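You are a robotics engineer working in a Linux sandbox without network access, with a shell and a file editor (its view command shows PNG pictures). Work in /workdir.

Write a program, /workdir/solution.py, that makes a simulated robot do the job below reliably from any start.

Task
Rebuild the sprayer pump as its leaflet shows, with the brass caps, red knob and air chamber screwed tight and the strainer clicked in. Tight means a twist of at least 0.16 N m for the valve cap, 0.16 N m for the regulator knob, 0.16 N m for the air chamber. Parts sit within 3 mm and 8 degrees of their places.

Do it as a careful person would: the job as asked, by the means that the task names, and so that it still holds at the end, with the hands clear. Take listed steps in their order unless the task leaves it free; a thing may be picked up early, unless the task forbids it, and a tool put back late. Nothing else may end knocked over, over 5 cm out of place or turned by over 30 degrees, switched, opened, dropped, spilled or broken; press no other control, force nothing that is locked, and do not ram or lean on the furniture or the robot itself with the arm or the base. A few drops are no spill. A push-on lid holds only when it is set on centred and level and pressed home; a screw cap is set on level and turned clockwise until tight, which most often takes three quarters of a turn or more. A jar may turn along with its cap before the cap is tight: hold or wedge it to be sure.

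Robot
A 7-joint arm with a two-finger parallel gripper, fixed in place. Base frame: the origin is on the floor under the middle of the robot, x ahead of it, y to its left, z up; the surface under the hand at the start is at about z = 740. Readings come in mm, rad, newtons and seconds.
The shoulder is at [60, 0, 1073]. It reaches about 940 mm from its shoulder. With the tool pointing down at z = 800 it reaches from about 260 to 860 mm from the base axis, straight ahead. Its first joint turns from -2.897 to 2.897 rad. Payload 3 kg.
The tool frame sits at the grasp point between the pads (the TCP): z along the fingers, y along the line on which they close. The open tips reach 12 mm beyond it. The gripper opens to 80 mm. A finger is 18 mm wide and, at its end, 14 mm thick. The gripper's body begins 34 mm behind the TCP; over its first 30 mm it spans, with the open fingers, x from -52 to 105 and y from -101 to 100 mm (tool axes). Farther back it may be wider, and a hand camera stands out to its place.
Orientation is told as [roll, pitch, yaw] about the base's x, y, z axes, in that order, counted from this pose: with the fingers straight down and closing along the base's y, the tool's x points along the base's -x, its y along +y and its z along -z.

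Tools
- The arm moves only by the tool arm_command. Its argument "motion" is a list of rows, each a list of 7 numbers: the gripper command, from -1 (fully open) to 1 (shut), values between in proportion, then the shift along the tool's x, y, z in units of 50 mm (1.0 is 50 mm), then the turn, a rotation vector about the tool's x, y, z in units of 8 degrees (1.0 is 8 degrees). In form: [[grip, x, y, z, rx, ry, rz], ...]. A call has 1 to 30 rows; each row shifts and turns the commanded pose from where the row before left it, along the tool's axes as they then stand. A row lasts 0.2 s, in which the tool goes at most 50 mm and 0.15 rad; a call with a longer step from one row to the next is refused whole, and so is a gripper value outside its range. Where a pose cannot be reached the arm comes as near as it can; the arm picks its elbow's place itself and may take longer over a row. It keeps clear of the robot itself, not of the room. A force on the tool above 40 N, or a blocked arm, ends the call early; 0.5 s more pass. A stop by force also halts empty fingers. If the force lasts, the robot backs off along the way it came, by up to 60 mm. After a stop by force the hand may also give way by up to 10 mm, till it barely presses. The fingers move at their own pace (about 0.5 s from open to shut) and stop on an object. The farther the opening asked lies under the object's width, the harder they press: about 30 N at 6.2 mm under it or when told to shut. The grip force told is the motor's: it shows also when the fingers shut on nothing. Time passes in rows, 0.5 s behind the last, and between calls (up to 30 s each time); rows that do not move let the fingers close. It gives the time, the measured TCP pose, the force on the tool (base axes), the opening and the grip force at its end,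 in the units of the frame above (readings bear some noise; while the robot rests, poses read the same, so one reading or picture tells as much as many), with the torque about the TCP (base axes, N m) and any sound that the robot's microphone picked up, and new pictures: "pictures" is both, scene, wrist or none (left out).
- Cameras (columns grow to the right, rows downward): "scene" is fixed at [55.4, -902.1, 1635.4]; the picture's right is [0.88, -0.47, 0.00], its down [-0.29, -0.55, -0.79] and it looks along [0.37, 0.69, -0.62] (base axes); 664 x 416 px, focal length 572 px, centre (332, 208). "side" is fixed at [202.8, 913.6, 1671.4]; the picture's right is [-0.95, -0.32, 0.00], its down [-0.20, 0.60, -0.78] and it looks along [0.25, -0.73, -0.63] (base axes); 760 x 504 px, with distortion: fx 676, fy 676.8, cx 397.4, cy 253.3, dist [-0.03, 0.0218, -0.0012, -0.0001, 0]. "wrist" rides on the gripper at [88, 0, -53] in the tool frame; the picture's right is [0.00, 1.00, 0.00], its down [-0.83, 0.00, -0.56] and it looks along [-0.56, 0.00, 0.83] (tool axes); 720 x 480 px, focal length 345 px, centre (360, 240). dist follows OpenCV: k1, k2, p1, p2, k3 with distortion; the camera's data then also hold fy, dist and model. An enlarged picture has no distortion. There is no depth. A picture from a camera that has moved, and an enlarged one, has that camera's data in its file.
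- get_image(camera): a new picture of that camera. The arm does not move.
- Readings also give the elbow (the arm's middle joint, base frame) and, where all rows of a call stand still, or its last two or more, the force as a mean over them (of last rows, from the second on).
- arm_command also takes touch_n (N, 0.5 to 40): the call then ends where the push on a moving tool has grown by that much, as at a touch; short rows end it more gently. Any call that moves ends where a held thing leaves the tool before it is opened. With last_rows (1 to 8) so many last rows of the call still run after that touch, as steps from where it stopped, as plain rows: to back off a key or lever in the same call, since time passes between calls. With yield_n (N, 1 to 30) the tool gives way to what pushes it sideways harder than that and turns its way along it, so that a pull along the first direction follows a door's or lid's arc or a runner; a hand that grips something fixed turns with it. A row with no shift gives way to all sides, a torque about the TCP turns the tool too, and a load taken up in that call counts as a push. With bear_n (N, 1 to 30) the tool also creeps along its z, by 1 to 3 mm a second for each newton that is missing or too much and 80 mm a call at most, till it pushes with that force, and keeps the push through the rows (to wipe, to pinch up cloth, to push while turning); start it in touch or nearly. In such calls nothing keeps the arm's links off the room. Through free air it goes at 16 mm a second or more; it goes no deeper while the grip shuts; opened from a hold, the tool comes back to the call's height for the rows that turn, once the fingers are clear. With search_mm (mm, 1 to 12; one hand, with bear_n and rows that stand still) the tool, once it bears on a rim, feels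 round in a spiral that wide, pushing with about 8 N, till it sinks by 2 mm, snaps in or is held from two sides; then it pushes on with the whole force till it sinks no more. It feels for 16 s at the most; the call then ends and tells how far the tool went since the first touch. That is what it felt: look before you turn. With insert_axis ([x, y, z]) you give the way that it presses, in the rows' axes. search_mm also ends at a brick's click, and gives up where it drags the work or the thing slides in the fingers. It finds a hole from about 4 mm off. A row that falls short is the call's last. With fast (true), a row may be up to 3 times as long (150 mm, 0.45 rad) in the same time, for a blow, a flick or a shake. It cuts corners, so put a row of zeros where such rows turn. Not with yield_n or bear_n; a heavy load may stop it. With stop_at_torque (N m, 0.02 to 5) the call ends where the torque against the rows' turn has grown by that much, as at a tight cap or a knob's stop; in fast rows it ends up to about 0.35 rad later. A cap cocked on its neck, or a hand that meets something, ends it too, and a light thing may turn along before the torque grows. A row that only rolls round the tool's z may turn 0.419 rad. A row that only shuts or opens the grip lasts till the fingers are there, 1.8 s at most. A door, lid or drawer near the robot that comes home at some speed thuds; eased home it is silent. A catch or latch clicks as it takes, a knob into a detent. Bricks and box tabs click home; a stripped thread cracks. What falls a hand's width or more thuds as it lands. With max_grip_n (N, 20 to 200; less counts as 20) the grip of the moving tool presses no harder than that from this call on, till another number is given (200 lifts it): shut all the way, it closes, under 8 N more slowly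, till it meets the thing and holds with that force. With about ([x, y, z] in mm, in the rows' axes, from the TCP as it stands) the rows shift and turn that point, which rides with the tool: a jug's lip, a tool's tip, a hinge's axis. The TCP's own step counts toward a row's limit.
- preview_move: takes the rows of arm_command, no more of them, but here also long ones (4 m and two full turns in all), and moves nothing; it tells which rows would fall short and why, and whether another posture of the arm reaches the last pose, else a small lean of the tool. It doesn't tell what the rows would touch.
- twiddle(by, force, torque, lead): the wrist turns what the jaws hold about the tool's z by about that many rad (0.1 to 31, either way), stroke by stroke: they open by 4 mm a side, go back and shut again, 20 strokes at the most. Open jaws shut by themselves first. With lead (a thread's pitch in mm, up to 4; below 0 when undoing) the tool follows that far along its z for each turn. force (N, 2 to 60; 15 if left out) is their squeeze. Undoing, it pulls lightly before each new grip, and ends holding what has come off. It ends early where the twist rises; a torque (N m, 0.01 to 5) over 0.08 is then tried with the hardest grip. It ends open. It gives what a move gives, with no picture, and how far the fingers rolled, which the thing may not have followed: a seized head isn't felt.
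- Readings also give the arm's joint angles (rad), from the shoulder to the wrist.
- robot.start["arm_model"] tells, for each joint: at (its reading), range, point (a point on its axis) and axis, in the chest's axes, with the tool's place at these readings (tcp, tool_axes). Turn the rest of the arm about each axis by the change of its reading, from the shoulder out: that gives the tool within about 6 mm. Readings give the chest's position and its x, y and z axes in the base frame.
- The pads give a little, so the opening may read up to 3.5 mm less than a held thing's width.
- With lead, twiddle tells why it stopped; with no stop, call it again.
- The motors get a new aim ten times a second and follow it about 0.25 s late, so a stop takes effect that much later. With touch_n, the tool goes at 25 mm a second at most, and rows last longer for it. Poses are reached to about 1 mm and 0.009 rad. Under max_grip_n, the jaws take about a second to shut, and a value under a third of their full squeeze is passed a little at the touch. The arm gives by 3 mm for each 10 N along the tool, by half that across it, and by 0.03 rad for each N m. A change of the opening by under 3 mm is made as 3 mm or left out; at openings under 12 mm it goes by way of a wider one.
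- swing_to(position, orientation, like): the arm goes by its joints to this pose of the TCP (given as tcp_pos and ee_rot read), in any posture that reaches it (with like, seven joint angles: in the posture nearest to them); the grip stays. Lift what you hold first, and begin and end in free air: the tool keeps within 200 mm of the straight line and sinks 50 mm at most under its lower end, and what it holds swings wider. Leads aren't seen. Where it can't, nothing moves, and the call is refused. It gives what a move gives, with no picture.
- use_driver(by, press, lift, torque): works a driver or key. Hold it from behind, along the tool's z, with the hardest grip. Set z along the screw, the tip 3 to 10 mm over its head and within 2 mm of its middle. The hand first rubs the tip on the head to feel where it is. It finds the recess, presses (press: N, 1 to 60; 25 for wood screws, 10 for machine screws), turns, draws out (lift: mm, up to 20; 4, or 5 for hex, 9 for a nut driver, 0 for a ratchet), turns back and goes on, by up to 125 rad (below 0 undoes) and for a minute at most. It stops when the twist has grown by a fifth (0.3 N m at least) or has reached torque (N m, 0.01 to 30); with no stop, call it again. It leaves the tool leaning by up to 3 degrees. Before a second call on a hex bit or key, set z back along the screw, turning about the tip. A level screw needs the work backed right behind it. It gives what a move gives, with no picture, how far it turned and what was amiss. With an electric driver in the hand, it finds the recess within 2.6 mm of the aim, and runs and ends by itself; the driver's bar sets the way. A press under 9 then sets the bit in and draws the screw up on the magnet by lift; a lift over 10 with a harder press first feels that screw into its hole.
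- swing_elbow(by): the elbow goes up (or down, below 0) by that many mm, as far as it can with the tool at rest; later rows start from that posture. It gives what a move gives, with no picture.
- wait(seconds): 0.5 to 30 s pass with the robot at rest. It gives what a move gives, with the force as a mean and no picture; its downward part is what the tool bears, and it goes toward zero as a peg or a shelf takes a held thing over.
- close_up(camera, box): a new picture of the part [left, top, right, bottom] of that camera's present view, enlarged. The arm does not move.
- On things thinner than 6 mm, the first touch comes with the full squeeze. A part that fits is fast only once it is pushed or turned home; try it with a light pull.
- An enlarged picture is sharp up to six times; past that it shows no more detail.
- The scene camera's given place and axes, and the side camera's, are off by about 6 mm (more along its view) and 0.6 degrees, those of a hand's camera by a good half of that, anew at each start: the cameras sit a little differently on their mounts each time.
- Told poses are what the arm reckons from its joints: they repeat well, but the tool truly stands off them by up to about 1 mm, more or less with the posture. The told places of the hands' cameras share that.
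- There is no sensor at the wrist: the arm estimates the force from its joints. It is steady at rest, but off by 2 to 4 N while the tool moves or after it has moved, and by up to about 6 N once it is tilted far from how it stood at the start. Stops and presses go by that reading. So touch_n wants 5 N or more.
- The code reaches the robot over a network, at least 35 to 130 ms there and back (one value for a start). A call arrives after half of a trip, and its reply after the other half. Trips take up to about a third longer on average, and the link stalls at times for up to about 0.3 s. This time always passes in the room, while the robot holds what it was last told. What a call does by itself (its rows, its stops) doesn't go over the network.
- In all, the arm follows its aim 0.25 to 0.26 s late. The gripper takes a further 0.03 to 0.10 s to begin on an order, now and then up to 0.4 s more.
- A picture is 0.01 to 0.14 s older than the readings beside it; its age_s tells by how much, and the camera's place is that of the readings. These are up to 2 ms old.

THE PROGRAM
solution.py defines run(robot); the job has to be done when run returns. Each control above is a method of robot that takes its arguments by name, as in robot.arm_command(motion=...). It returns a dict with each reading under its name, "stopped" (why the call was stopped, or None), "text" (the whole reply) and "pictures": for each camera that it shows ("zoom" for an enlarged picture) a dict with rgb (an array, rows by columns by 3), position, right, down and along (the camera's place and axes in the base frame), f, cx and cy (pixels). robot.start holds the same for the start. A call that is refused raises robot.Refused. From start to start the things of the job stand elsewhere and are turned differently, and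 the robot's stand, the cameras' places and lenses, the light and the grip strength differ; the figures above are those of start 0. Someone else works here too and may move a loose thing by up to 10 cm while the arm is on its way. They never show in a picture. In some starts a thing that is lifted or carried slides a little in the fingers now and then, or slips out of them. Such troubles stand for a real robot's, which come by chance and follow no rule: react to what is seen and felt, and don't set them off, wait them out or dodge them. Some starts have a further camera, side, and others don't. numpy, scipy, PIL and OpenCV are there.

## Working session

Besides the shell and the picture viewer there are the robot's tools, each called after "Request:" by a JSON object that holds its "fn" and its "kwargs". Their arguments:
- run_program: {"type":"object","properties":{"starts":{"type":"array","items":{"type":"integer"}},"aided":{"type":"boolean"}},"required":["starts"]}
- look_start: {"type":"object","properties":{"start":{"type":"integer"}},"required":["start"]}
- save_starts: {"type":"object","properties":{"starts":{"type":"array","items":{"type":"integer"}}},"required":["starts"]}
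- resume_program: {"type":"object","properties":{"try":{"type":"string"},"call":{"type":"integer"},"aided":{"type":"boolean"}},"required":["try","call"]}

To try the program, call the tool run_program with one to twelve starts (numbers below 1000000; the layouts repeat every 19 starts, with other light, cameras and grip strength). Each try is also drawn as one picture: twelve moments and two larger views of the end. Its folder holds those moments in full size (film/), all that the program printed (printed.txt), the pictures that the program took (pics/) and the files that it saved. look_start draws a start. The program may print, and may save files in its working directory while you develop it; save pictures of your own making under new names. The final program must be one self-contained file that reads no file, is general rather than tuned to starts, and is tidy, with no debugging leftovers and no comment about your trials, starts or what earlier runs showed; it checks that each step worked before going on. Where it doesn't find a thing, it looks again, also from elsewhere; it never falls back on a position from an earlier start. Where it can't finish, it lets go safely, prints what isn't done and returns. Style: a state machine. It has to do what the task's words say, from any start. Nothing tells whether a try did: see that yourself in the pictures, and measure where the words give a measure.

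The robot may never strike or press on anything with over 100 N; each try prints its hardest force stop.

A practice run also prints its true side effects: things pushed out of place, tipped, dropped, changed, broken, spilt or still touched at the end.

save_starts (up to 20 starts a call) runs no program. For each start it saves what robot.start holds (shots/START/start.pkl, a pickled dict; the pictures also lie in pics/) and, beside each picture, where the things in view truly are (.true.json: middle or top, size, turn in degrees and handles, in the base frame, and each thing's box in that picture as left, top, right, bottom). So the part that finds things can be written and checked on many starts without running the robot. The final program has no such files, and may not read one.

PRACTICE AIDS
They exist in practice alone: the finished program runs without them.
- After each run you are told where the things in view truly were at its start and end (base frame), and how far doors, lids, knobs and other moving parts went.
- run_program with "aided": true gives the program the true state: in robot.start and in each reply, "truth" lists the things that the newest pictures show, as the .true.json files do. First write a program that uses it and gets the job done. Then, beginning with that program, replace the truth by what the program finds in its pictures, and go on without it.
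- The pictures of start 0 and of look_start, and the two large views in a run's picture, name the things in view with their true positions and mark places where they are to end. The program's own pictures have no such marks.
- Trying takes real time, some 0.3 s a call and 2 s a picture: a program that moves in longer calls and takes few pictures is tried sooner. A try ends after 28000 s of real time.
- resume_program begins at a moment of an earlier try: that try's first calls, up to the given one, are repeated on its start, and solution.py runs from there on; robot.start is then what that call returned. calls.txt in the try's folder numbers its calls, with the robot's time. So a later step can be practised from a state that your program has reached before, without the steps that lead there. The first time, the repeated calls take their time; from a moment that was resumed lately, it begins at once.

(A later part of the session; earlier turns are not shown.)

```bash
cd /workdir && sed -n 272,295p src/70_job.py; cat src/10_core.py src/20_arm.py
```

```text
        self.look_at(guess.centre, 180.0, yaw)
        bench.update(bench.sight(self.picture(), self.arm.opening))
        sight = self.sight_of(guess, 22.0)
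        found = [part for part in find_parts(sight, bench) if part.match > 0.4 and overlap(part, guess)]
        bench.swap([part for part in bench.loose if overlap(part, guess)])
        if not found:
            print(f"the {guess.kind.name} is not where it was")
            bench.refuted.append(guess)
            self.setbacks += 0.5
            return self.lose(guess.centre) if guess.kind in bench.missing() else State.SURVEY
        part = self.part = replace(found[0], trust=found[0].match * 1.5)
        if part.lying and part.kind in LIES_FROM and part.axis @ guess.axis < -0.5:
            part.axis = -part.axis      # from above, the ends of such a part look alike
        elif part.upright and part.kind in (CAP, KNOB) and hollow_share(part, sight.view) > 0.5:
            part.axis = -UP
        self.note("exam", sight)
        bench.swap([], [part])
        if self.part.kind is not guess.kind:
            self.setbacks += 0.5
            return State.SURVEY
        self.grasp = self.planner.grasp(self.part, yaw, self.out_of_turn)
        return State.PICK if self.grasp else State.CHOOSE

    # ---- handling a part
"""Rebuilds the sprayer pump from its loose parts, in the order of its leaflet.

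Lengths are in mm, angles in rad. The tool is always held with its closing axis level, so that
its orientation is a yaw about the vertical and a pitch about that axis (above 0: camera side up).
"""
from dataclasses import dataclass, field, replace
from enum import Enum, auto
from functools import cached_property, lru_cache
from itertools import islice, product

import cv2
import numpy as np
from scipy.ndimage import gaussian_filter1d, map_coordinates
from scipy.optimize import least_squares
from scipy.spatial import cKDTree
from scipy.spatial.transform import Rotation

# ------------------------------------------------------------------------------------ geometry

UP = np.array([0.0, 0.0, 1.0])
TABLE_Z = 740.0
SHOULDER_X = 60.0
YAW_MIDDLE = 0.78                       # the middle of the last joint's range, counted from the arm's bearing
CAMERA_AT = np.array([88.0, 0.0, -53.0])
CAMERA_AXES = np.array([[0.0, -0.827, -0.562], [1.0, 0.0, 0.0], [0.0, -0.562, 0.827]])
TIP = 12.0                              # how far the fingertips reach beyond the TCP


def unit(v):
    return v / np.linalg.norm(v, axis=-1, keepdims=True)


def wrap(angle):
    return (angle + np.pi) % (2 * np.pi) - np.pi


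def level(angle):
    """The level unit vector of a bearing."""
    return np.array([np.cos(angle), np.sin(angle), 0.0])


def turn_z(angle):
    c, s = np.cos(angle), np.sin(angle)
    return np.array([[c, -s, 0.0], [s, c, 0.0], [0.0, 0.0, 1.0]])


def tool_axes(yaw, pitch=0.0):
    c, s = np.cos(pitch), np.sin(pitch)
    return turn_z(yaw) @ np.array([[-c, 0.0, -s], [0.0, 1.0, 0.0], [s, 0.0, -c]])


def bearing(point):
    return np.arctan2(point[1], point[0] - SHOULDER_X)


def at_height(point, z):
    return np.array([point[0], point[1], z], float)


def apart(a, b):
    """The level distance of two points."""
    return float(np.hypot(a[0] - b[0], a[1] - b[1]))


def circle(count):
    angles = np.arange(count) * 2 * np.pi / count
    return np.column_stack([np.cos(angles), np.sin(angles), np.zeros(count)])


def corners(low, high):
    return np.array([(x, y, z) for x in (low[0], high[0]) for y in (low[1], high[1]) for z in (low[2], high[2])], float)


def lattice(low, high, spacing):
    """Points all over the surface of a box."""
    ticks = [np.linspace(a, b, int(np.ceil((b - a) / spacing)) + 1) for a, b in zip(low, high)]
    points = np.stack(np.meshgrid(*ticks), axis=-1).reshape(-1, 3)
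    return points[np.any((points == low) | (points == high), axis=1)]


def make_pose(pos, yaw, pitch=0.0):
    return np.array([*pos, yaw, pitch], float)


def raised(pose, by):
    return pose + (0.0, 0.0, by, 0.0, 0.0)


def camera_pose(eye, yaw, pitch):
    """The pose that puts the hand camera at eye."""
    return make_pose(eye - tool_axes(yaw, pitch) @ CAMERA_AT, yaw, pitch)


class Trouble(Exception):
    """A step did not go as planned."""


# ------------------------------------------------------------------------------------- the arm

# Balls that fill the forearm: the share of the way from wrist to elbow, and how far they stand out to its left.
FOREARM = ((0.0, -12.0), (0.0, 35.0), (0.0, 75.0), (0.15, 0.0), (0.15, 65.0), (0.3, 50.0), (0.45, 20.0), (0.6, 0.0), (0.8, 0.0))
BOWL = np.vstack([circle(int(26 * np.cos(angle))) * np.cos(angle) - UP * np.sin(angle) for angle in np.arange(0.0, 1.5, 0.24)])


class Kinematics:
    """Works out postures from the arm's model, with the elbow up."""

    def __init__(self, start):
        model, chest = start["arm_model"], np.array(start["chest position"], float)
        axes = np.array(start["chest axes"], float)
        self.at, self.limits = np.array(model["at"]), np.array(model["range"]) + (0.06, -0.06)
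        self.limits[2:5] = (-1.0, 1.0), (0.62, self.limits[3, 1]), (-1.4, 1.4)  # elbow up and bent, wrist not flipped
        self.points, self.axes = chest + np.array(model["point"]) @ axes, np.array(model["axis"]) @ axes
        self.tcp, self.tool = chest + np.array(model["tcp"]) @ axes, (np.array(model["tool_axes"]) @ axes).T

    def forward(self, joints):
        """The joints' points and axes, the TCP and the tool's axes."""
        turns = Rotation.from_rotvec(self.axes * (joints - self.at)[:, None]).as_matrix()
        turn, shift, points, axes = np.eye(3), np.zeros(3), [], []
        for point, axis, own in zip(self.points, self.axes, turns):
            points.append(turn @ point + shift)
            axes.append(turn @ axis)
            turn = turn @ own
            shift = points[-1] - turn @ point
        return np.array(points), np.array(axes), turn @ self.tcp + shift, turn @ self.tool

    def too_far(self, pose):
        """A quick test for poses that the stretched arm cannot reach."""
        along = tool_axes(*pose[3:])[:, 2]
        span = pose[:3] - 207.0 * along - self.points[0]
        return np.hypot(span @ along, np.linalg.norm(np.cross(span, along)) - 88.0) > 716.5

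    def solve(self, pose, joints=None):
        """The joint angles for a pose, starting from given ones; None if it is out of reach."""
        if joints is None:
            level_tool = make_pose(pose[:3] - 0.25 * apart(pose, self.points[0]) * level(bearing(pose)) + UP * 60.0, pose[3])
            joints = np.array([bearing(pose), 0.3, 0.0, 2.0, 0.0, 0.85, bearing(pose) - pose[3]])
            for share in (0.0, 0.5):
                joints = self.approach(level_tool + share * (pose - level_tool), joints, 5)[0]
        joints, reached = self.approach(pose, joints, 30)
        return joints if reached else None

    def approach(self, pose, joints, rounds):
        goal = tool_axes(*pose[3:])
        for _ in range(rounds):
            points, axes, tcp, tool = self.forward(joints)
            miss = np.r_[(pose[:3] - tcp) / 300.0, Rotation.from_matrix(goal @ tool.T).as_rotvec()]
            if np.linalg.norm(miss) < 0.002:
                return joints, True
            ease = np.where(np.min(abs(joints[:, None] - self.limits), axis=1) < 1e-6, 0.2, 1.0) * (1, 1, 0.3, 1, 1, 1, 1)
            slopes = np.hstack([np.cross(axes, tcp - points) / 300.0, axes]).T * ease
            step = slopes.T @ np.linalg.solve(slopes @ slopes.T + 1e-4 * np.eye(6), miss) * ease
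            joints = np.clip(joints + step / max(1.0, abs(step).max() / 0.35), *self.limits.T)
        return joints, False

    def links(self, joints):
        """Points on the underside of the forearm and the wrist."""
        points, axes, _, _ = self.forward(joints)
        elbow, wrist, head = points[3], points[5], points[6] - axes[6] * ((points[6] - points[5]) @ axes[6])
        middles = [(wrist + (elbow - wrist) * share + axes[5] * aside, 60.0) for share, aside in FOREARM]
        middles += [(head + axes[6] * along, 52.0) for along in (-15.0, 30.0, 70.0)]
        return np.vstack([middle + radius * BOWL for middle, radius in middles])


class Arm:
    """Absolute moves on top of the robot's relative rows.

    aim is the commanded pose, width the commanded opening and span the width of a firmly held part.
    """

    def __init__(self, robot):
        self.robot, self.heard = robot, ""
        self.read(robot.start)
        self.take_stock()
        self.width, self.span = self.opening, None

    def read(self, reply):
        self.reply = reply
        self.pos = np.array(reply["tcp_pos"], float)
        self.axes = Rotation.from_euler("xyz", reply["ee_rot"]).as_matrix() @ tool_axes(0.0)
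        self.joints = np.array(reply["joint angles"], float)
        self.opening = reply["opening"]
        self.force = np.array(reply.get("mean force", reply["wrist_force"]), float)
        self.heard += str(reply.get("heard", ""))
        return reply

    def take_stock(self):
        """Takes the measured pose for the commanded one, after a call that ended who knows where."""
        near = bearing(self.pos) - self.joints[6]
        yaw = near + wrap(np.arctan2(-self.axes[0, 1], self.axes[1, 1]) - near)
        self.aim = make_pose(self.pos, yaw, np.arctan2(self.axes[2, 0], -self.axes[2, 2]))

    def anchor(self, joints=None):
        """Sets the robot's commanded pose to the one counted here, in a given posture. Only in free air."""
        joints = self.joints if joints is None else joints
        self.read(self.robot.swing_to(position=self.aim[:3].tolist(), like=joints.tolist(),
                                      orientation=[0.0, float(self.aim[4]), float(wrap(self.aim[3]))]))

    def row(self, shift=(0.0, 0.0, 0.0), turn=(0.0, 0.0, 0.0)):
        grip = np.clip(1.0 - self.width / 40.0, -1.0, 1.0)
        return [float(v) for v in (grip, *np.divide(shift, 50.0), *np.divide(turn, np.radians(8.0)))]

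    def rows_through(self, poses, step):
        rows, last = [], self.aim
        for pose in poses:
            change = pose - last
            count = int(np.ceil(max(np.linalg.norm(change[:3]) / step, np.hypot(*change[3:]) / 0.14, 1e-6)))
            for i in range(count):
                a, b = last + change * i / count, last + change * (i + 1) / count
                axes = tool_axes(*a[3:])
                turn = Rotation.from_matrix(axes.T @ tool_axes(*b[3:])).as_rotvec()
                rows.append(self.row(axes.T @ (b - a)[:3], turn))
            last = pose
        return rows

    def send(self, rows, **options):
        """Runs rows; gives the reason why they were cut short, if they were."""
        for i in range(0, len(rows), 30):
            stopped = self.read(self.robot.arm_command(motion=rows[i:i + 30], **options))["stopped"]
            if self.span is not None and not self.holding():
                raise Trouble("the part has slipped out of the fingers")
            if "out of reach" in self.reply["text"]:
                raise Trouble("the arm fell short of its goal")
            if stopped:
                return stopped
        return None

    def follow(self, *poses, step=45.0, rest=0):
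        """Goes through free air by way of poses, then rests for some rows."""
        stopped = self.send(self.rows_through(poses, step) + [self.row()] * rest)
        self.aim = poses[-1].copy()
        if stopped:
            raise Trouble(stopped)

    def rise(self, by, step=10.0, rest=0):
        self.follow(raised(self.aim, by), step=step, rest=rest)

    def lower(self, z, touch, step):
        """Goes straight down till the TCP is at a height; tells whether a touch of so many newtons came first."""
        goal = raised(self.aim, z - self.pos[2])
        touched = self.send(self.rows_through([goal], step), touch_n=touch) is not None
        self.aim = raised(goal, self.pos[2] - goal[2]) if touched else goal
        return touched

    def push(self, by, rest):
        """Presses on downward by some millimetres, unless a jolt cuts that short."""
        goal = raised(self.aim, -by)
        jolted = self.send(self.rows_through([goal], by + 1.0) + [self.row()] * rest)
        self.aim = raised(goal, self.pos[2] - goal[2]) if jolted else goal

    def land(self, z, touch=9.0):
        """Goes slowly down to a height, or onto what lies in the way; gives the height reached."""
        self.push(1.5 if self.lower(z, touch, 1.5) else 0.0, rest=1)
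        return self.pos[2]

    def ease_off(self):
        """Stops pressing down."""
        if self.aim[2] < self.pos[2] - 0.5:
            self.rise(self.pos[2] - self.aim[2], step=3.0)

    def settle(self, pos, within=0.3):
        """Nudges the tool, against the joints' friction, till it stands at pos."""
        for _ in range(4):
            miss = pos - self.pos
            if np.linalg.norm(miss * (1.0, 1.0, 0.5)) < within:
                break
            self.follow(self.aim + (*miss * 0.8, 0.0, 0.0), rest=1)

    def feel_for_hole(self, push, radius):
        """Bears down and feels round for the way in."""
        self.send([self.row()] * 3, bear_n=push, search_mm=radius)
        self.take_stock()

    def twiddle(self, **how):
        """Turns what stands between the fingers; gives the reason why it stopped, if it did."""
        stopped = self.read(self.robot.twiddle(**how))["stopped"]
        self.take_stock()
        self.width = self.opening
        return stopped

    def roll_to(self, angle):
        """Turns the hand about its own axis till the last joint stands at an angle."""
        turn = angle - self.joints[6]
        count = int(abs(turn) / 0.3) + 1
        stopped = self.send([self.row(turn=(0.0, 0.0, turn / count))] * count + [self.row()])
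        self.take_stock()
        if stopped:
            raise Trouble(stopped)

    def feel_twist(self, least):
        """Grips hard and turns clockwise by small steps; tells whether the thing bears that twist."""
        self.width = 0.0
        self.send([self.row()] * 3)
        idle, twist = self.reply["ft_torque"][2], 0.0
        for _ in range(6):
            stopped = self.send([self.row(turn=(0.0, 0.0, 0.01)), self.row(), self.row()])
            twist = self.reply["ft_torque"][2] - idle
            if stopped or twist >= least:
                break
        self.take_stock()
        self.twist = twist
        return twist >= least

    def open(self, width):
        self.width, self.span = min(width, 80.0), None
        self.send([self.row()])

    def close(self, span):
        """Shuts the fingers firmly on a thing of that width; tells whether they hold such a thing."""
        self.width = span - 7.0
        self.send([self.row()] * 2)
        self.span = span if span - 4.0 < self.opening < span + 2.0 else None
        return self.span is not None

    def seize(self):
        """Shuts the fingers on a thing of any width and tries it with a light pull; tells whether it comes along."""
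        self.width = 0.0
        self.send([self.row()] * 3)
        self.span = 6.0 if self.opening > 3.0 else None
        return self.span is not None and not self.lower(self.pos[2] + 20.0, 14.0, 3.0)

    def holding(self):
        return self.span is not None and self.opening > self.span - 4.0
```

```bash
cd /workdir && cat src/60_plan.py src/55_stray.py
```

```text
# ------------------------------------------------------------------------------------ planning

# How each kind is held to be fitted: the height of the fingertips over its foot, and its width there.
FIT_HOLD = {SEAT: (4.5, 22.0), BALL: (4.0, 16.0), CAGE: (15.5, 22.0), CAP: (6.0, 36.8), PLUNGER: (14.0, 11.8),
            SPRING: (8.0, 20.6), KNOB: (16.0, 37.0), STRAINER: (33.5, 13.0), RING: (6.0, 7.0), CHAMBER: (38.0, 43.8)}
RING_WALL = 16.3        # the ring is pinched by its wall, this far from its middle
# The stretch of each kind, along its axis, by which it is moved about the table.
WAIST = {SEAT: (0.5, 8.5), BALL: (5.5, 10.5), CAGE: (1.0, 21.0), CAP: (1.0, 21.0), PLUNGER: (0.5, 10.0),
         SPRING: (1.0, 21.0), KNOB: (2.0, 38.0), STRAINER: (22.0, 31.0), RING: (0.0, 4.0), CHAMBER: (2.0, 58.0)}
# How far each kind may lean when it is let go and still come to stand, or to lie.
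STANDS_FROM = {SEAT: 0.8, CAGE: 0.45, CAP: 0.6, PLUNGER: 0.6, SPRING: 0.45, KNOB: 0.35, STRAINER: 0.08, CHAMBER: 0.08}
LIES_FROM = {CAGE: 0.45, CAP: 0.3, KNOB: 0.45}
MARGINS = (7.0, 4.5, 2.5, 1.0)
PITCHES = np.arange(-5, 12) * 0.1
PAD_SPOTS = np.array([(0.0, 0.0, 1.0), (0.0, 0.0, 7.0), (-5.0, 0.0, 8.5), (3.0, 0.0, 9.5), (6.0, 0.0, 9.5)])
HAND_BODY = np.vstack([lattice((-32.0, -102.0, -100.0), (32.0, 102.0, -34.0), 13.0),
                       lattice((-25.0, -32.0, -40.0), (25.0, 25.0, 4.0), 12.0) @ CAMERA_AXES.T + CAMERA_AT,
                       lattice((32.0, -15.0, -110.0), (80.0, 15.0, -68.0), 15.0),
                       lattice((-52.0, -40.0, -110.0), (-32.0, 40.0, -44.0), 13.0)])


@lru_cache(maxsize=64)
def hand_points(opening):
    """Points all over the hand, in the tool's frame."""
    finger = np.vstack([lattice((-9.0, 0.0, -5.0), (9.0, 14.0, TIP), 4.7)] + [
        lattice((-10.0, 0.0, z), (10.0, 14.0 + (-5.0 - z) * 0.68, z), 6.0) for z in (-11.0, -18.0, -26.0)])
    finger = finger + (0.0, opening / 2, 0.0)
    return np.vstack([finger, finger * (1.0, -1.0, 1.0), HAND_BODY])


def placed(points, pose):
    return pose[:3] + points @ tool_axes(*pose[3:]).T


def lowest_tip(pitch):
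    """How far the fingertips reach below the TCP."""
    return TIP * np.cos(pitch) + 9.0 * abs(np.sin(pitch))


def in_hand(part, pos, axes):
    """A part's place in the tool's frame."""
    return replace(part, centre=(part.centre - pos) @ axes, axis=part.axis @ axes)


def in_room(held, pos, axes):
    return replace(held, centre=pos + axes @ held.centre, axis=axes @ held.axis)


def yaws_round(point, step=np.radians(10.0)):
    """All yaws, the most comfortable at a point first."""
    turns = np.arange(-np.pi, np.pi, step) + YAW_MIDDLE
    return bearing(point) + turns[np.argsort(abs(turns))]


def yaw_at(point, yaw):
    """The same yaw, counted so that the last joint gets to it at a point."""
    middle = bearing(point) + YAW_MIDDLE
    return middle + wrap(yaw - middle)


class Purpose(Enum):
    FIT = auto()        # the part goes straight to the pump
    STAND = auto()      # it is stood up on the table
    LAY = auto()        # it is upside down, and is laid on its side to be stood up next
    SHIFT = auto()      # it is put where it is easier to get at


@lru_cache(maxsize=None)
def hand_depth(pitch):
    """How far the hand's body reaches below the TCP."""
    return -np.min(HAND_BODY @ tool_axes(0.0, pitch)[2])


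def resting_height(held, pitch):
    """The height of the TCP over the table at which a held part, or else the fingertips, all but touch it."""
    return max(0.3 - in_room(held, np.zeros(3), tool_axes(0.0, pitch)).bottom, 1.5 + lowest_tip(pitch))


def turned_pitches(held, purpose, room):
    """The pitches from which a held part would come to stand, or to lie, each with its lean; the surest first.

    They leave so much room under the hand's body.
    """
    exact, leeway, drop = np.arctan2(held.axis[0], -held.axis[2]), STANDS_FROM[held.kind], 0.0
    if purpose is Purpose.LAY:
        exact, leeway, drop = exact - np.copysign(np.pi / 2, exact), LIES_FROM[held.kind], 6.0
    for lean in np.arange(0.0, leeway + 0.01, 0.04):
        pitch = exact - np.sign(exact) * lean
        if -0.7 < pitch < 1.25 and hand_depth(round(pitch, 2)) + room < resting_height(held, pitch) + drop:
            yield pitch, lean


@dataclass
class Grasp:
    purpose: Purpose
    pose: np.ndarray
    span: float         # the part's width between the pads
    merit: float
    opening: float      # between the fingers as they go down round the part


class Planner:
    """Finds grasps, places and ways on which the arm touches nothing."""

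    def __init__(self, kinematics, bench):
        self.kinematics, self.bench = kinematics, bench
        self.thorough = False       # whether to search finely, and to make do with hardly any room

    def terrains(self, blocks):
        return {margin: Terrain(self.bench.pump, blocks, margin) for margin in MARGINS + (0.1,) * self.thorough}

    def reaches(self, pose, terrain):
        """The joint angles for a pose, if there are any that keep the wrist and forearm clear."""
        joints = self.kinematics.solve(pose)
        return joints if joints is not None and terrain.shortfall(self.kinematics.links(joints)) <= 0 else None

    def best(self, grasps, terrains, accept=lambda grasp: True):
        """The best of some grasps, by merit and by the room round the open fingers."""
        rated = []
        for grasp in grasps:
            if self.kinematics.too_far(grasp.pose):
                continue
            fitting = []
            for margin, terrain in reversed(terrains.items()):
                opening = min(round(grasp.opening + 2.0 * np.clip(margin + 1.5, 2.0, 6.0)), 80)
                if terrain.shortfall(placed(hand_points(opening), grasp.pose)) > 0:
                    break
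                fitting = [replace(grasp, merit=grasp.merit + 3.0 * np.log(margin), opening=opening)]
            rated += fitting
        for grasp in sorted(rated, key=lambda g: -g.merit)[:250]:
            if self.reaches(grasp.pose, terrains[MARGINS[1]]) is not None and accept(grasp):
                return grasp
        return None

    def grasp(self, part, near_yaw=None, shift_only=False, without=()):
        """The best way to pick a part up, or None."""
        terrains = self.terrains(self.bench.blocks([part, *without]))

        def comfort(yaw):
            return -0.4 * abs(yaw - bearing(part.centre)) + (near_yaw is not None and abs(yaw - near_yaw) < 0.12)

        grasp = None
        if part.kind is RING or (part.upright and not shift_only):
            grasp = self.best(self.from_above(part, Purpose.SHIFT if shift_only else Purpose.FIT, comfort), terrains,
                              lambda g: self.kinematics.solve(g.pose + (*level(bearing(g.pose)) * 10.0, 0.0, 0.0)) is not None)
        elif not shift_only:
            grasp = self.best(self.turning(part, comfort), terrains)
        return grasp or self.best(self.slanted(part, Purpose.SHIFT, comfort) + self.endwise(part, comfort), terrains)

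    def blockers(self, part):
        """The loose parts that must go before a part can be picked up, the nearest first."""
        others = sorted((other for other in self.bench.loose if other is not part), key=lambda o: apart(o.centre, part.centre))
        for other in others[:5]:
            if self.grasp(part, without=[other]) is not None:
                return [other]
        grasp = self.grasp(part, without=others)
        if grasp is None:
            return []
        points = np.vstack([placed(hand_points(grasp.opening), grasp.pose), self.kinematics.links(self.kinematics.solve(grasp.pose))])
        return [other for other in others if Terrain(self.bench.pump, self.bench.blocks_of(other), MARGINS[1]).shortfall(points) > 0]

    def from_above(self, part, purpose, comfort):
        """Grasps with the fingers straight down, as a part is held to be fitted."""
        tips, span = FIT_HOLD[part.kind]
        pos = part.at(max(tips, self.bench.pump.origin[2] + 1.3 - part.bottom) + TIP)
        return [Grasp(purpose, make_pose(pos + tool_axes(yaw)[:, 1] * aside, yaw), span, comfort(yaw), span)
                for yaw in yaws_round(pos) for aside in ((RING_WALL, -RING_WALL) if part.kind is RING else (0.0,))]

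    def slanted(self, part, purpose, comfort):
        """Grasps at any slant that take a part by its waist. To shift a lying one, they may be a little askew."""
        (low, high), span = WAIST[part.kind], 2.0 * part.kind.radius
        waist = np.array([part.at(height) for height in np.linspace(low, high, 29)])
        spots = waist[[14, 22] if high - low < 30.0 else [3, 11, 17, 22, 27]]
        if part.lying:
            skews = (0.0, -0.2, 0.2, -0.4, 0.4) if purpose is Purpose.SHIFT else (0.0,)
            along = np.arctan2(part.axis[1], part.axis[0])
            yaws = [(yaw_at(part.centre, along + turn + skew), abs(skew)) for turn in (0.0, np.pi) for skew in skews]
        else:
            yaws = [(yaw, 0.0) for yaw in yaws_round(part.centre, np.radians(3.0 if self.thorough else 10.0))]
        floor, points, grasps = part.bottom, part.points(), []
        for (yaw, skew), pitch in product(yaws, PITCHES):
            axes, room = tool_axes(yaw, pitch), span / np.cos(skew) + 18.0 * np.tan(skew)
            if self.kinematics.too_far(make_pose(part.centre - 15.0 * axes[:, 2], yaw, pitch)):
                continue
            merit = comfort(yaw) - 5.0 * skew - max(2.0 * pitch, -6.0 * pitch) * (purpose is Purpose.SHIFT)
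            for spot, on_pad in product(spots, PAD_SPOTS * (np.copysign(1.0, pitch), 1.0, 1.0)):
                pos = spot - axes @ on_pad
                pos[2] = max(pos[2], floor + 2.0 + lowest_tip(pitch))
                x, _, z = ((waist - pos) @ axes).T
                covered = np.mean((abs(x) < 8.5) & (z > -5.0) & (z < TIP - 1.0)) * (high - low)
                if covered >= 3.5 and np.min((points - pos) @ axes[:, 2]) > -30.0:
                    hold = 0.3 * min(covered, 12.0) - 0.06 * on_pad[2] - 0.05 * apart(spot, part.centre)
                    grasps.append(Grasp(purpose, make_pose(pos, yaw, pitch), span, merit + hold, room))
        return grasps

    def endwise(self, part, comfort):
        """Grasps that take a lying part by its ends. The pads sit off its axis, to bear on a hollow foot's wall."""
        yaws = [yaw_at(part.centre, np.arctan2(part.axis[1], part.axis[0]) + turn) for turn in (-np.pi / 2, np.pi / 2)]
        return [Grasp(Purpose.SHIFT, make_pose(part.centre - tool_axes(yaw, pitch) @ (-4.0, 0.0, 8.0), yaw, pitch),
                      part.kind.height, comfort(yaw) - 4.0 - 2.0 * abs(pitch), part.kind.height)
                for yaw, pitch in product(yaws, PITCHES) if part.lying]

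    def fishing(self, kind, cloud, tried):
        """The best grasp on a part that is known only as a cloud of points: a deep one, at a yaw not yet tried."""
        middle, terrains, grasps = cloud.mean(axis=0), self.terrains(self.bench.blocks()), []
        for yaw in yaws_round(middle):
            x, y, _ = ((cloud - middle) @ tool_axes(yaw)).T
            low, high = np.percentile(y, (2.0, 98.0))
            holds = [((low + high) / 2, max(high - low, 16.0), aside) for aside in (0.0, -5.0, 5.0)]
            if kind is RING and np.mean((abs(x) < 9.0) & (abs(y - (low + high) / 2) < 9.0)) < 0.03:
                holds += [(low + 3.0, 7.0, 0.0), (high - 3.0, 7.0, 0.0)]        # its hole is open: by the wall
            comfort = -0.4 * abs(yaw - bearing(middle)) - 4.0 * sum(abs(np.sin(yaw - old)) < 0.35 for old in tried)
            for (off, span, aside), pitch, depth in product(holds, PITCHES[:-2], (0.0, 2.0, 4.0, 7.0, 11.0, 16.0)):
                pos = middle + tool_axes(yaw) @ (aside, off, 0.0) - tool_axes(yaw, pitch) @ (0.0, 0.0, 7.0)
                pose = make_pose(at_height(pos, middle[2] - depth + lowest_tip(pitch)), yaw, pitch)
                merit = comfort + 5.0 * np.log(depth + 1.0) - 0.1 * span - 0.4 * abs(aside) - 3.0 * abs(pitch)
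                grasps.append(Grasp(Purpose.SHIFT, pose, span, merit, span))

        def can_shut(grasp):
            points = np.vstack([hand_points(round(grasp.span * share)) for share in (0.4, 0.7)])
            return terrains[min(terrains)].shortfall(placed(points, grasp.pose)) <= 0

        return self.best(grasps, terrains, can_shut)

    def turning(self, part, comfort):
        """Grasps from which a lying part can be stood up, or one that is upside down be laid on its side."""
        grasps = []
        for grasp in self.slanted(part, Purpose.LAY if part.inverted else Purpose.STAND, comfort):
            held = in_hand(part, grasp.pose[:3], tool_axes(*grasp.pose[3:]))
            for _, lean in islice(turned_pitches(held, grasp.purpose, 3.5), 1):
                grasps.append(replace(grasp, merit=grasp.merit - 3.0 * lean))
        return grasps

    def put_down(self, held, purpose, now):
        """The pose in which to let a held part go, at a clear spot within easy reach."""
        pump = self.bench.pump
        room, clear = self.bench.terrain(32.0), self.bench.terrain(5.0)
        spots = [pump.place((x, y, 0.0)) for x in np.arange(-310.0, 0.0, 25.0) for y in np.arange(-380.0, 381.0, 25.0)]
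        spots = [spot for spot in spots if 430.0 < np.hypot(*spot[:2]) < 690.0
                 and room.shortfall(spot + UP * 33.0 + np.vstack([circle(12) * held.kind.radius, np.zeros(3)])) <= 0]
        spots.sort(key=lambda spot: apart(spot, now) + 0.7 * apart(spot, pump.origin))
        pitches = [now[4]] if purpose is Purpose.SHIFT else [pitch for pitch, _ in turned_pitches(held, purpose, 2.0)]
        points, dead_ends = hand_points(round(2.0 * held.kind.radius + 14.0)), 0
        for pitch, spot in product(pitches, spots[:60]):
            height = max(resting_height(held, pitch), hand_depth(round(pitch, 2)) + 2.0 if purpose is Purpose.LAY else 0.0)
            for yaw in sorted(yaws_round(spot, np.radians(20.0)), key=lambda y: abs(y - bearing(spot) - now[3] + bearing(now))):
                pose = make_pose(at_height(spot - tool_axes(yaw, pitch) @ held.centre, spot[2] + height), yaw, pitch)
                if clear.shortfall(placed(points, pose)) > 0 or self.reaches(pose, clear) is None:
                    continue
                part = self.come_to_rest(in_room(held, pose[:3], tool_axes(yaw, pitch)), purpose)
                if dead_ends < 40 and not self.leads_on(part):
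                    dead_ends += 1
                elif self.route(now, pose, 2.0 * held.kind.radius, held):
                    return pose
        raise Trouble("there is no room to put the part down")

    def leads_on(self, part):
        """Whether a part that is put down can be taken for its next handling."""
        if part.upright:
            return True
        return self.best(self.turning(part, lambda yaw: 0.0), self.terrains(self.bench.blocks())) is not None

    def come_to_rest(self, part, purpose):
        axis = UP if purpose is Purpose.STAND else part.laid() if purpose is Purpose.LAY else part.axis
        return replace(Part.resting(part.kind, part.centre, axis, self.bench.pump.origin[2]), trust=1.0)

    def stance(self, held, foot, opening, near_yaw):
        """The best upright pose that brings a held part's foot to a place on the pump, with room to open the fingers."""
        blocks = [block for block in self.bench.blocks() if apart(block.middle, self.bench.pump.local(foot)) > 5.0]
        stances = [Grasp(Purpose.FIT, make_pose(foot - tool_axes(yaw) @ held.at(0.0), yaw), opening,
                         -0.4 * abs(yaw - near_yaw) - 0.3 * abs(yaw - bearing(foot)), opening - 5.0) for yaw in yaws_round(foot)]
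        stance = self.best(stances, self.terrains(blocks))
        if stance is None:
            raise Trouble("there is no room for the hand at the port")
        return stance.pose

    def look_pose(self, spot, yaw, opening, height, off):
        """A pose from which the hand camera looks down on a spot, from as near as it can to a level offset."""
        terrain = self.bench.airway()
        back = -level(bearing(spot))
        stances = [(yaw, 0.3), (yaw, 0.6), (bearing(spot), 0.3), (bearing(spot) + np.pi, 0.6), (bearing(spot), 0.0)]
        for aside, rise, (yaw, pitch) in product((0.0, 45.0, 90.0, 140.0), (0.0, 50.0, 100.0), stances):
            eye = spot + off + back * aside + UP * (height + rise)
            pose = camera_pose(eye, yaw, pitch)
            x, y, z = (spot - eye) @ tool_axes(yaw, pitch) @ CAMERA_AXES
            if (abs(x) < 0.6 * z and -0.42 * z < y < 0.05 * z and not self.kinematics.too_far(pose - (*back * 12.0, 0, 0))
                    and terrain.shortfall(placed(hand_points(round(opening)), pose)) <= 0 and self.reaches(pose, terrain) is not None):
                return pose
        raise Trouble("there is no place to look from")

    def route(self, start, goal, opening, held=None):
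        """Poses that lead from start up, across and down to goal, as low as is safe; or None."""
        terrain = self.bench.airway()
        points = hand_points(round(opening))
        points = points if held is None else np.vstack([points, held.points()])

        def drawn_in(pose):
            return pose - (*level(bearing(pose)) * max(np.hypot(*pose[:2]) - 600.0, 0.0), 0.0, 0.0)

        def upright(pose):
            return make_pose(drawn_in(pose)[:3], pose[3])

        best = None
        for via in ([], [drawn_in(start)], [drawn_in(goal)], [drawn_in(start), drawn_in(goal)],
                    [upright(start), upright(goal)], [drawn_in(start), upright(start), upright(goal), drawn_in(goal)]):
            poses = self.skim([start, *via, goal], points, terrain)
            if poses is not None:
                rise = max(pose[2] for pose in poses) - max(start[2], goal[2], poses[0][2], poses[-1][2])
                if best is None or rise < best[0]:
                    best = (rise, poses)
                if rise < 70.0:
                    break
        return None if best is None else best[1]

    def skim(self, waypoints, points, terrain):
        """Poses along waypoints, each raised till it clears the terrain; None if one is out of reach."""
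        poses = [waypoints[0]]
        for a, b in zip(waypoints, waypoints[1:]):
            count = int(np.ceil(max(apart(a, b) / 14.0, np.hypot(*(b - a)[3:]) / 0.066, 1.0)))
            poses += [a + (b - a) * (i + 1) / count for i in range(count)]
        poses = np.array(poses)
        joints, needs = self.kinematics.solve(poses[0]), []
        for pose, turn in zip(poses, np.gradient(poses[:, 3] - bearing(poses.T))):
            pose = raised(pose, max(terrain.shortfall(placed(points, pose)), 0.0))
            joints = self.kinematics.solve(pose, joints)
            if joints is None or (joints[5] < 0.25 and abs(pose[4]) > 0.05 and abs(turn) > 0.015):
                return None             # a slanted tool that turns on a straight wrist would flip it
            needs.append(pose[2] + max(terrain.shortfall(self.kinematics.links(joints)), 0.0))
        steps = abs(np.subtract.outer(np.arange(len(poses)), np.arange(len(poses))))
        poses[:, 2] = np.max(np.array(needs) - 9.0 * np.maximum(steps - 2, 0), axis=1)
        return [*poses[:-1:2], poses[-1]]


# ------------------------------------------------------------- parts that have fallen on the pump

GRAIN = 1.5             # the spacing of the points that stand for such a part


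def fresh_pixels(kind, before, sight):
    """Where a sight shows a kind's colours and differs from an earlier view from the same place."""
    view, near = sight.view, np.ones((3, 3), np.uint8)
    source = before.project(view.on_plane(view.grid(), TABLE_Z + 20.0)).astype(np.float32)
    old, new = (np.log(cv2.GaussianBlur(rgb, (0, 0), 0.7) + 24.0)
                for rgb in (cv2.remap(before.rgb, source, None, cv2.INTER_LINEAR), view.rgb))
    old += np.median(new - old, axis=(0, 1))
    change = np.maximum(new - cv2.dilate(old, near), cv2.erode(old, near) - new).max(axis=2)
    like = np.max([sight.like["gleam" if colour == "brass" else colour] for colour, _ in kind.pieces], axis=0)
    least, gaps = (0.25, 3) if kind is RING else (0.15, 11)
    fresh = ((change > least) & (like > -0.3) & ~sight.hidden).astype(np.uint8)
    return cv2.morphologyEx(fresh, cv2.MORPH_CLOSE, cv2.getStructuringElement(cv2.MORPH_ELLIPSE, (gaps, gaps)))


def find_stray(kind, befores, views, bench):
    """Points that fill a part which has come to lie on or by a fixture, however it leans; None if there is none.

    They are the thickest cluster of points that look new from all sides.
    """
    sights = [Sight(view, 80.0) for view in views]
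    for sight, part in product(sights, bench.fitted):
        sight.hidden |= sight.covered(part.points(), 2.0)
    masks = [fresh_pixels(kind, before, sight) for before, sight in zip(befores, sights)]
    points = np.vstack([view.on_plane(np.argwhere(mask)[:, ::-1], z) for view, mask in zip(views, masks)
                        for z in TABLE_Z + GRAIN * np.arange(1, 48)])
    points = points[Terrain(bench.pump, FIXTURES, 35.0, floor=-100.0).depths(points) > -70.0]
    points = np.unique(np.round(points / GRAIN), axis=0) * GRAIN
    size, solid = np.hypot(kind.height, 2.0 * kind.radius), replace(bench, loose=[]).terrain(0.0)
    points = points[(solid.depths(points) < 2.0) & (solid.depths(points) > -0.9 * size)]
    votes = np.zeros(len(points))
    for sight, mask in zip(sights, masks):
        pixels = sight.view.project(points)
        seen = sight.decides(pixels, "steel") & ~solid.hides(points, sight.view.eye)
        votes += np.where(sample(mask, pixels) * sight.view.shows(pixels), 1.0, -1.0 * seen)
    for least in (3.0, 2.0):
        cloud = points[votes >= least]
        if len(cloud) > 150:
            tree, radius = cKDTree(cloud[:, :2]), 0.6 * size
            spots = np.unique(np.round(np.vstack([cloud + step for step in circle(8) * kind.radius])[:, :2] / 3.0), axis=0) * 3.0
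            spot = spots[tree.query_ball_point(spots, radius, return_length=True).argmax()]
            cloud = cloud[tree.query_ball_point(spot, radius)]
            if len(cloud) > 150:
                return cloud
    return None
```

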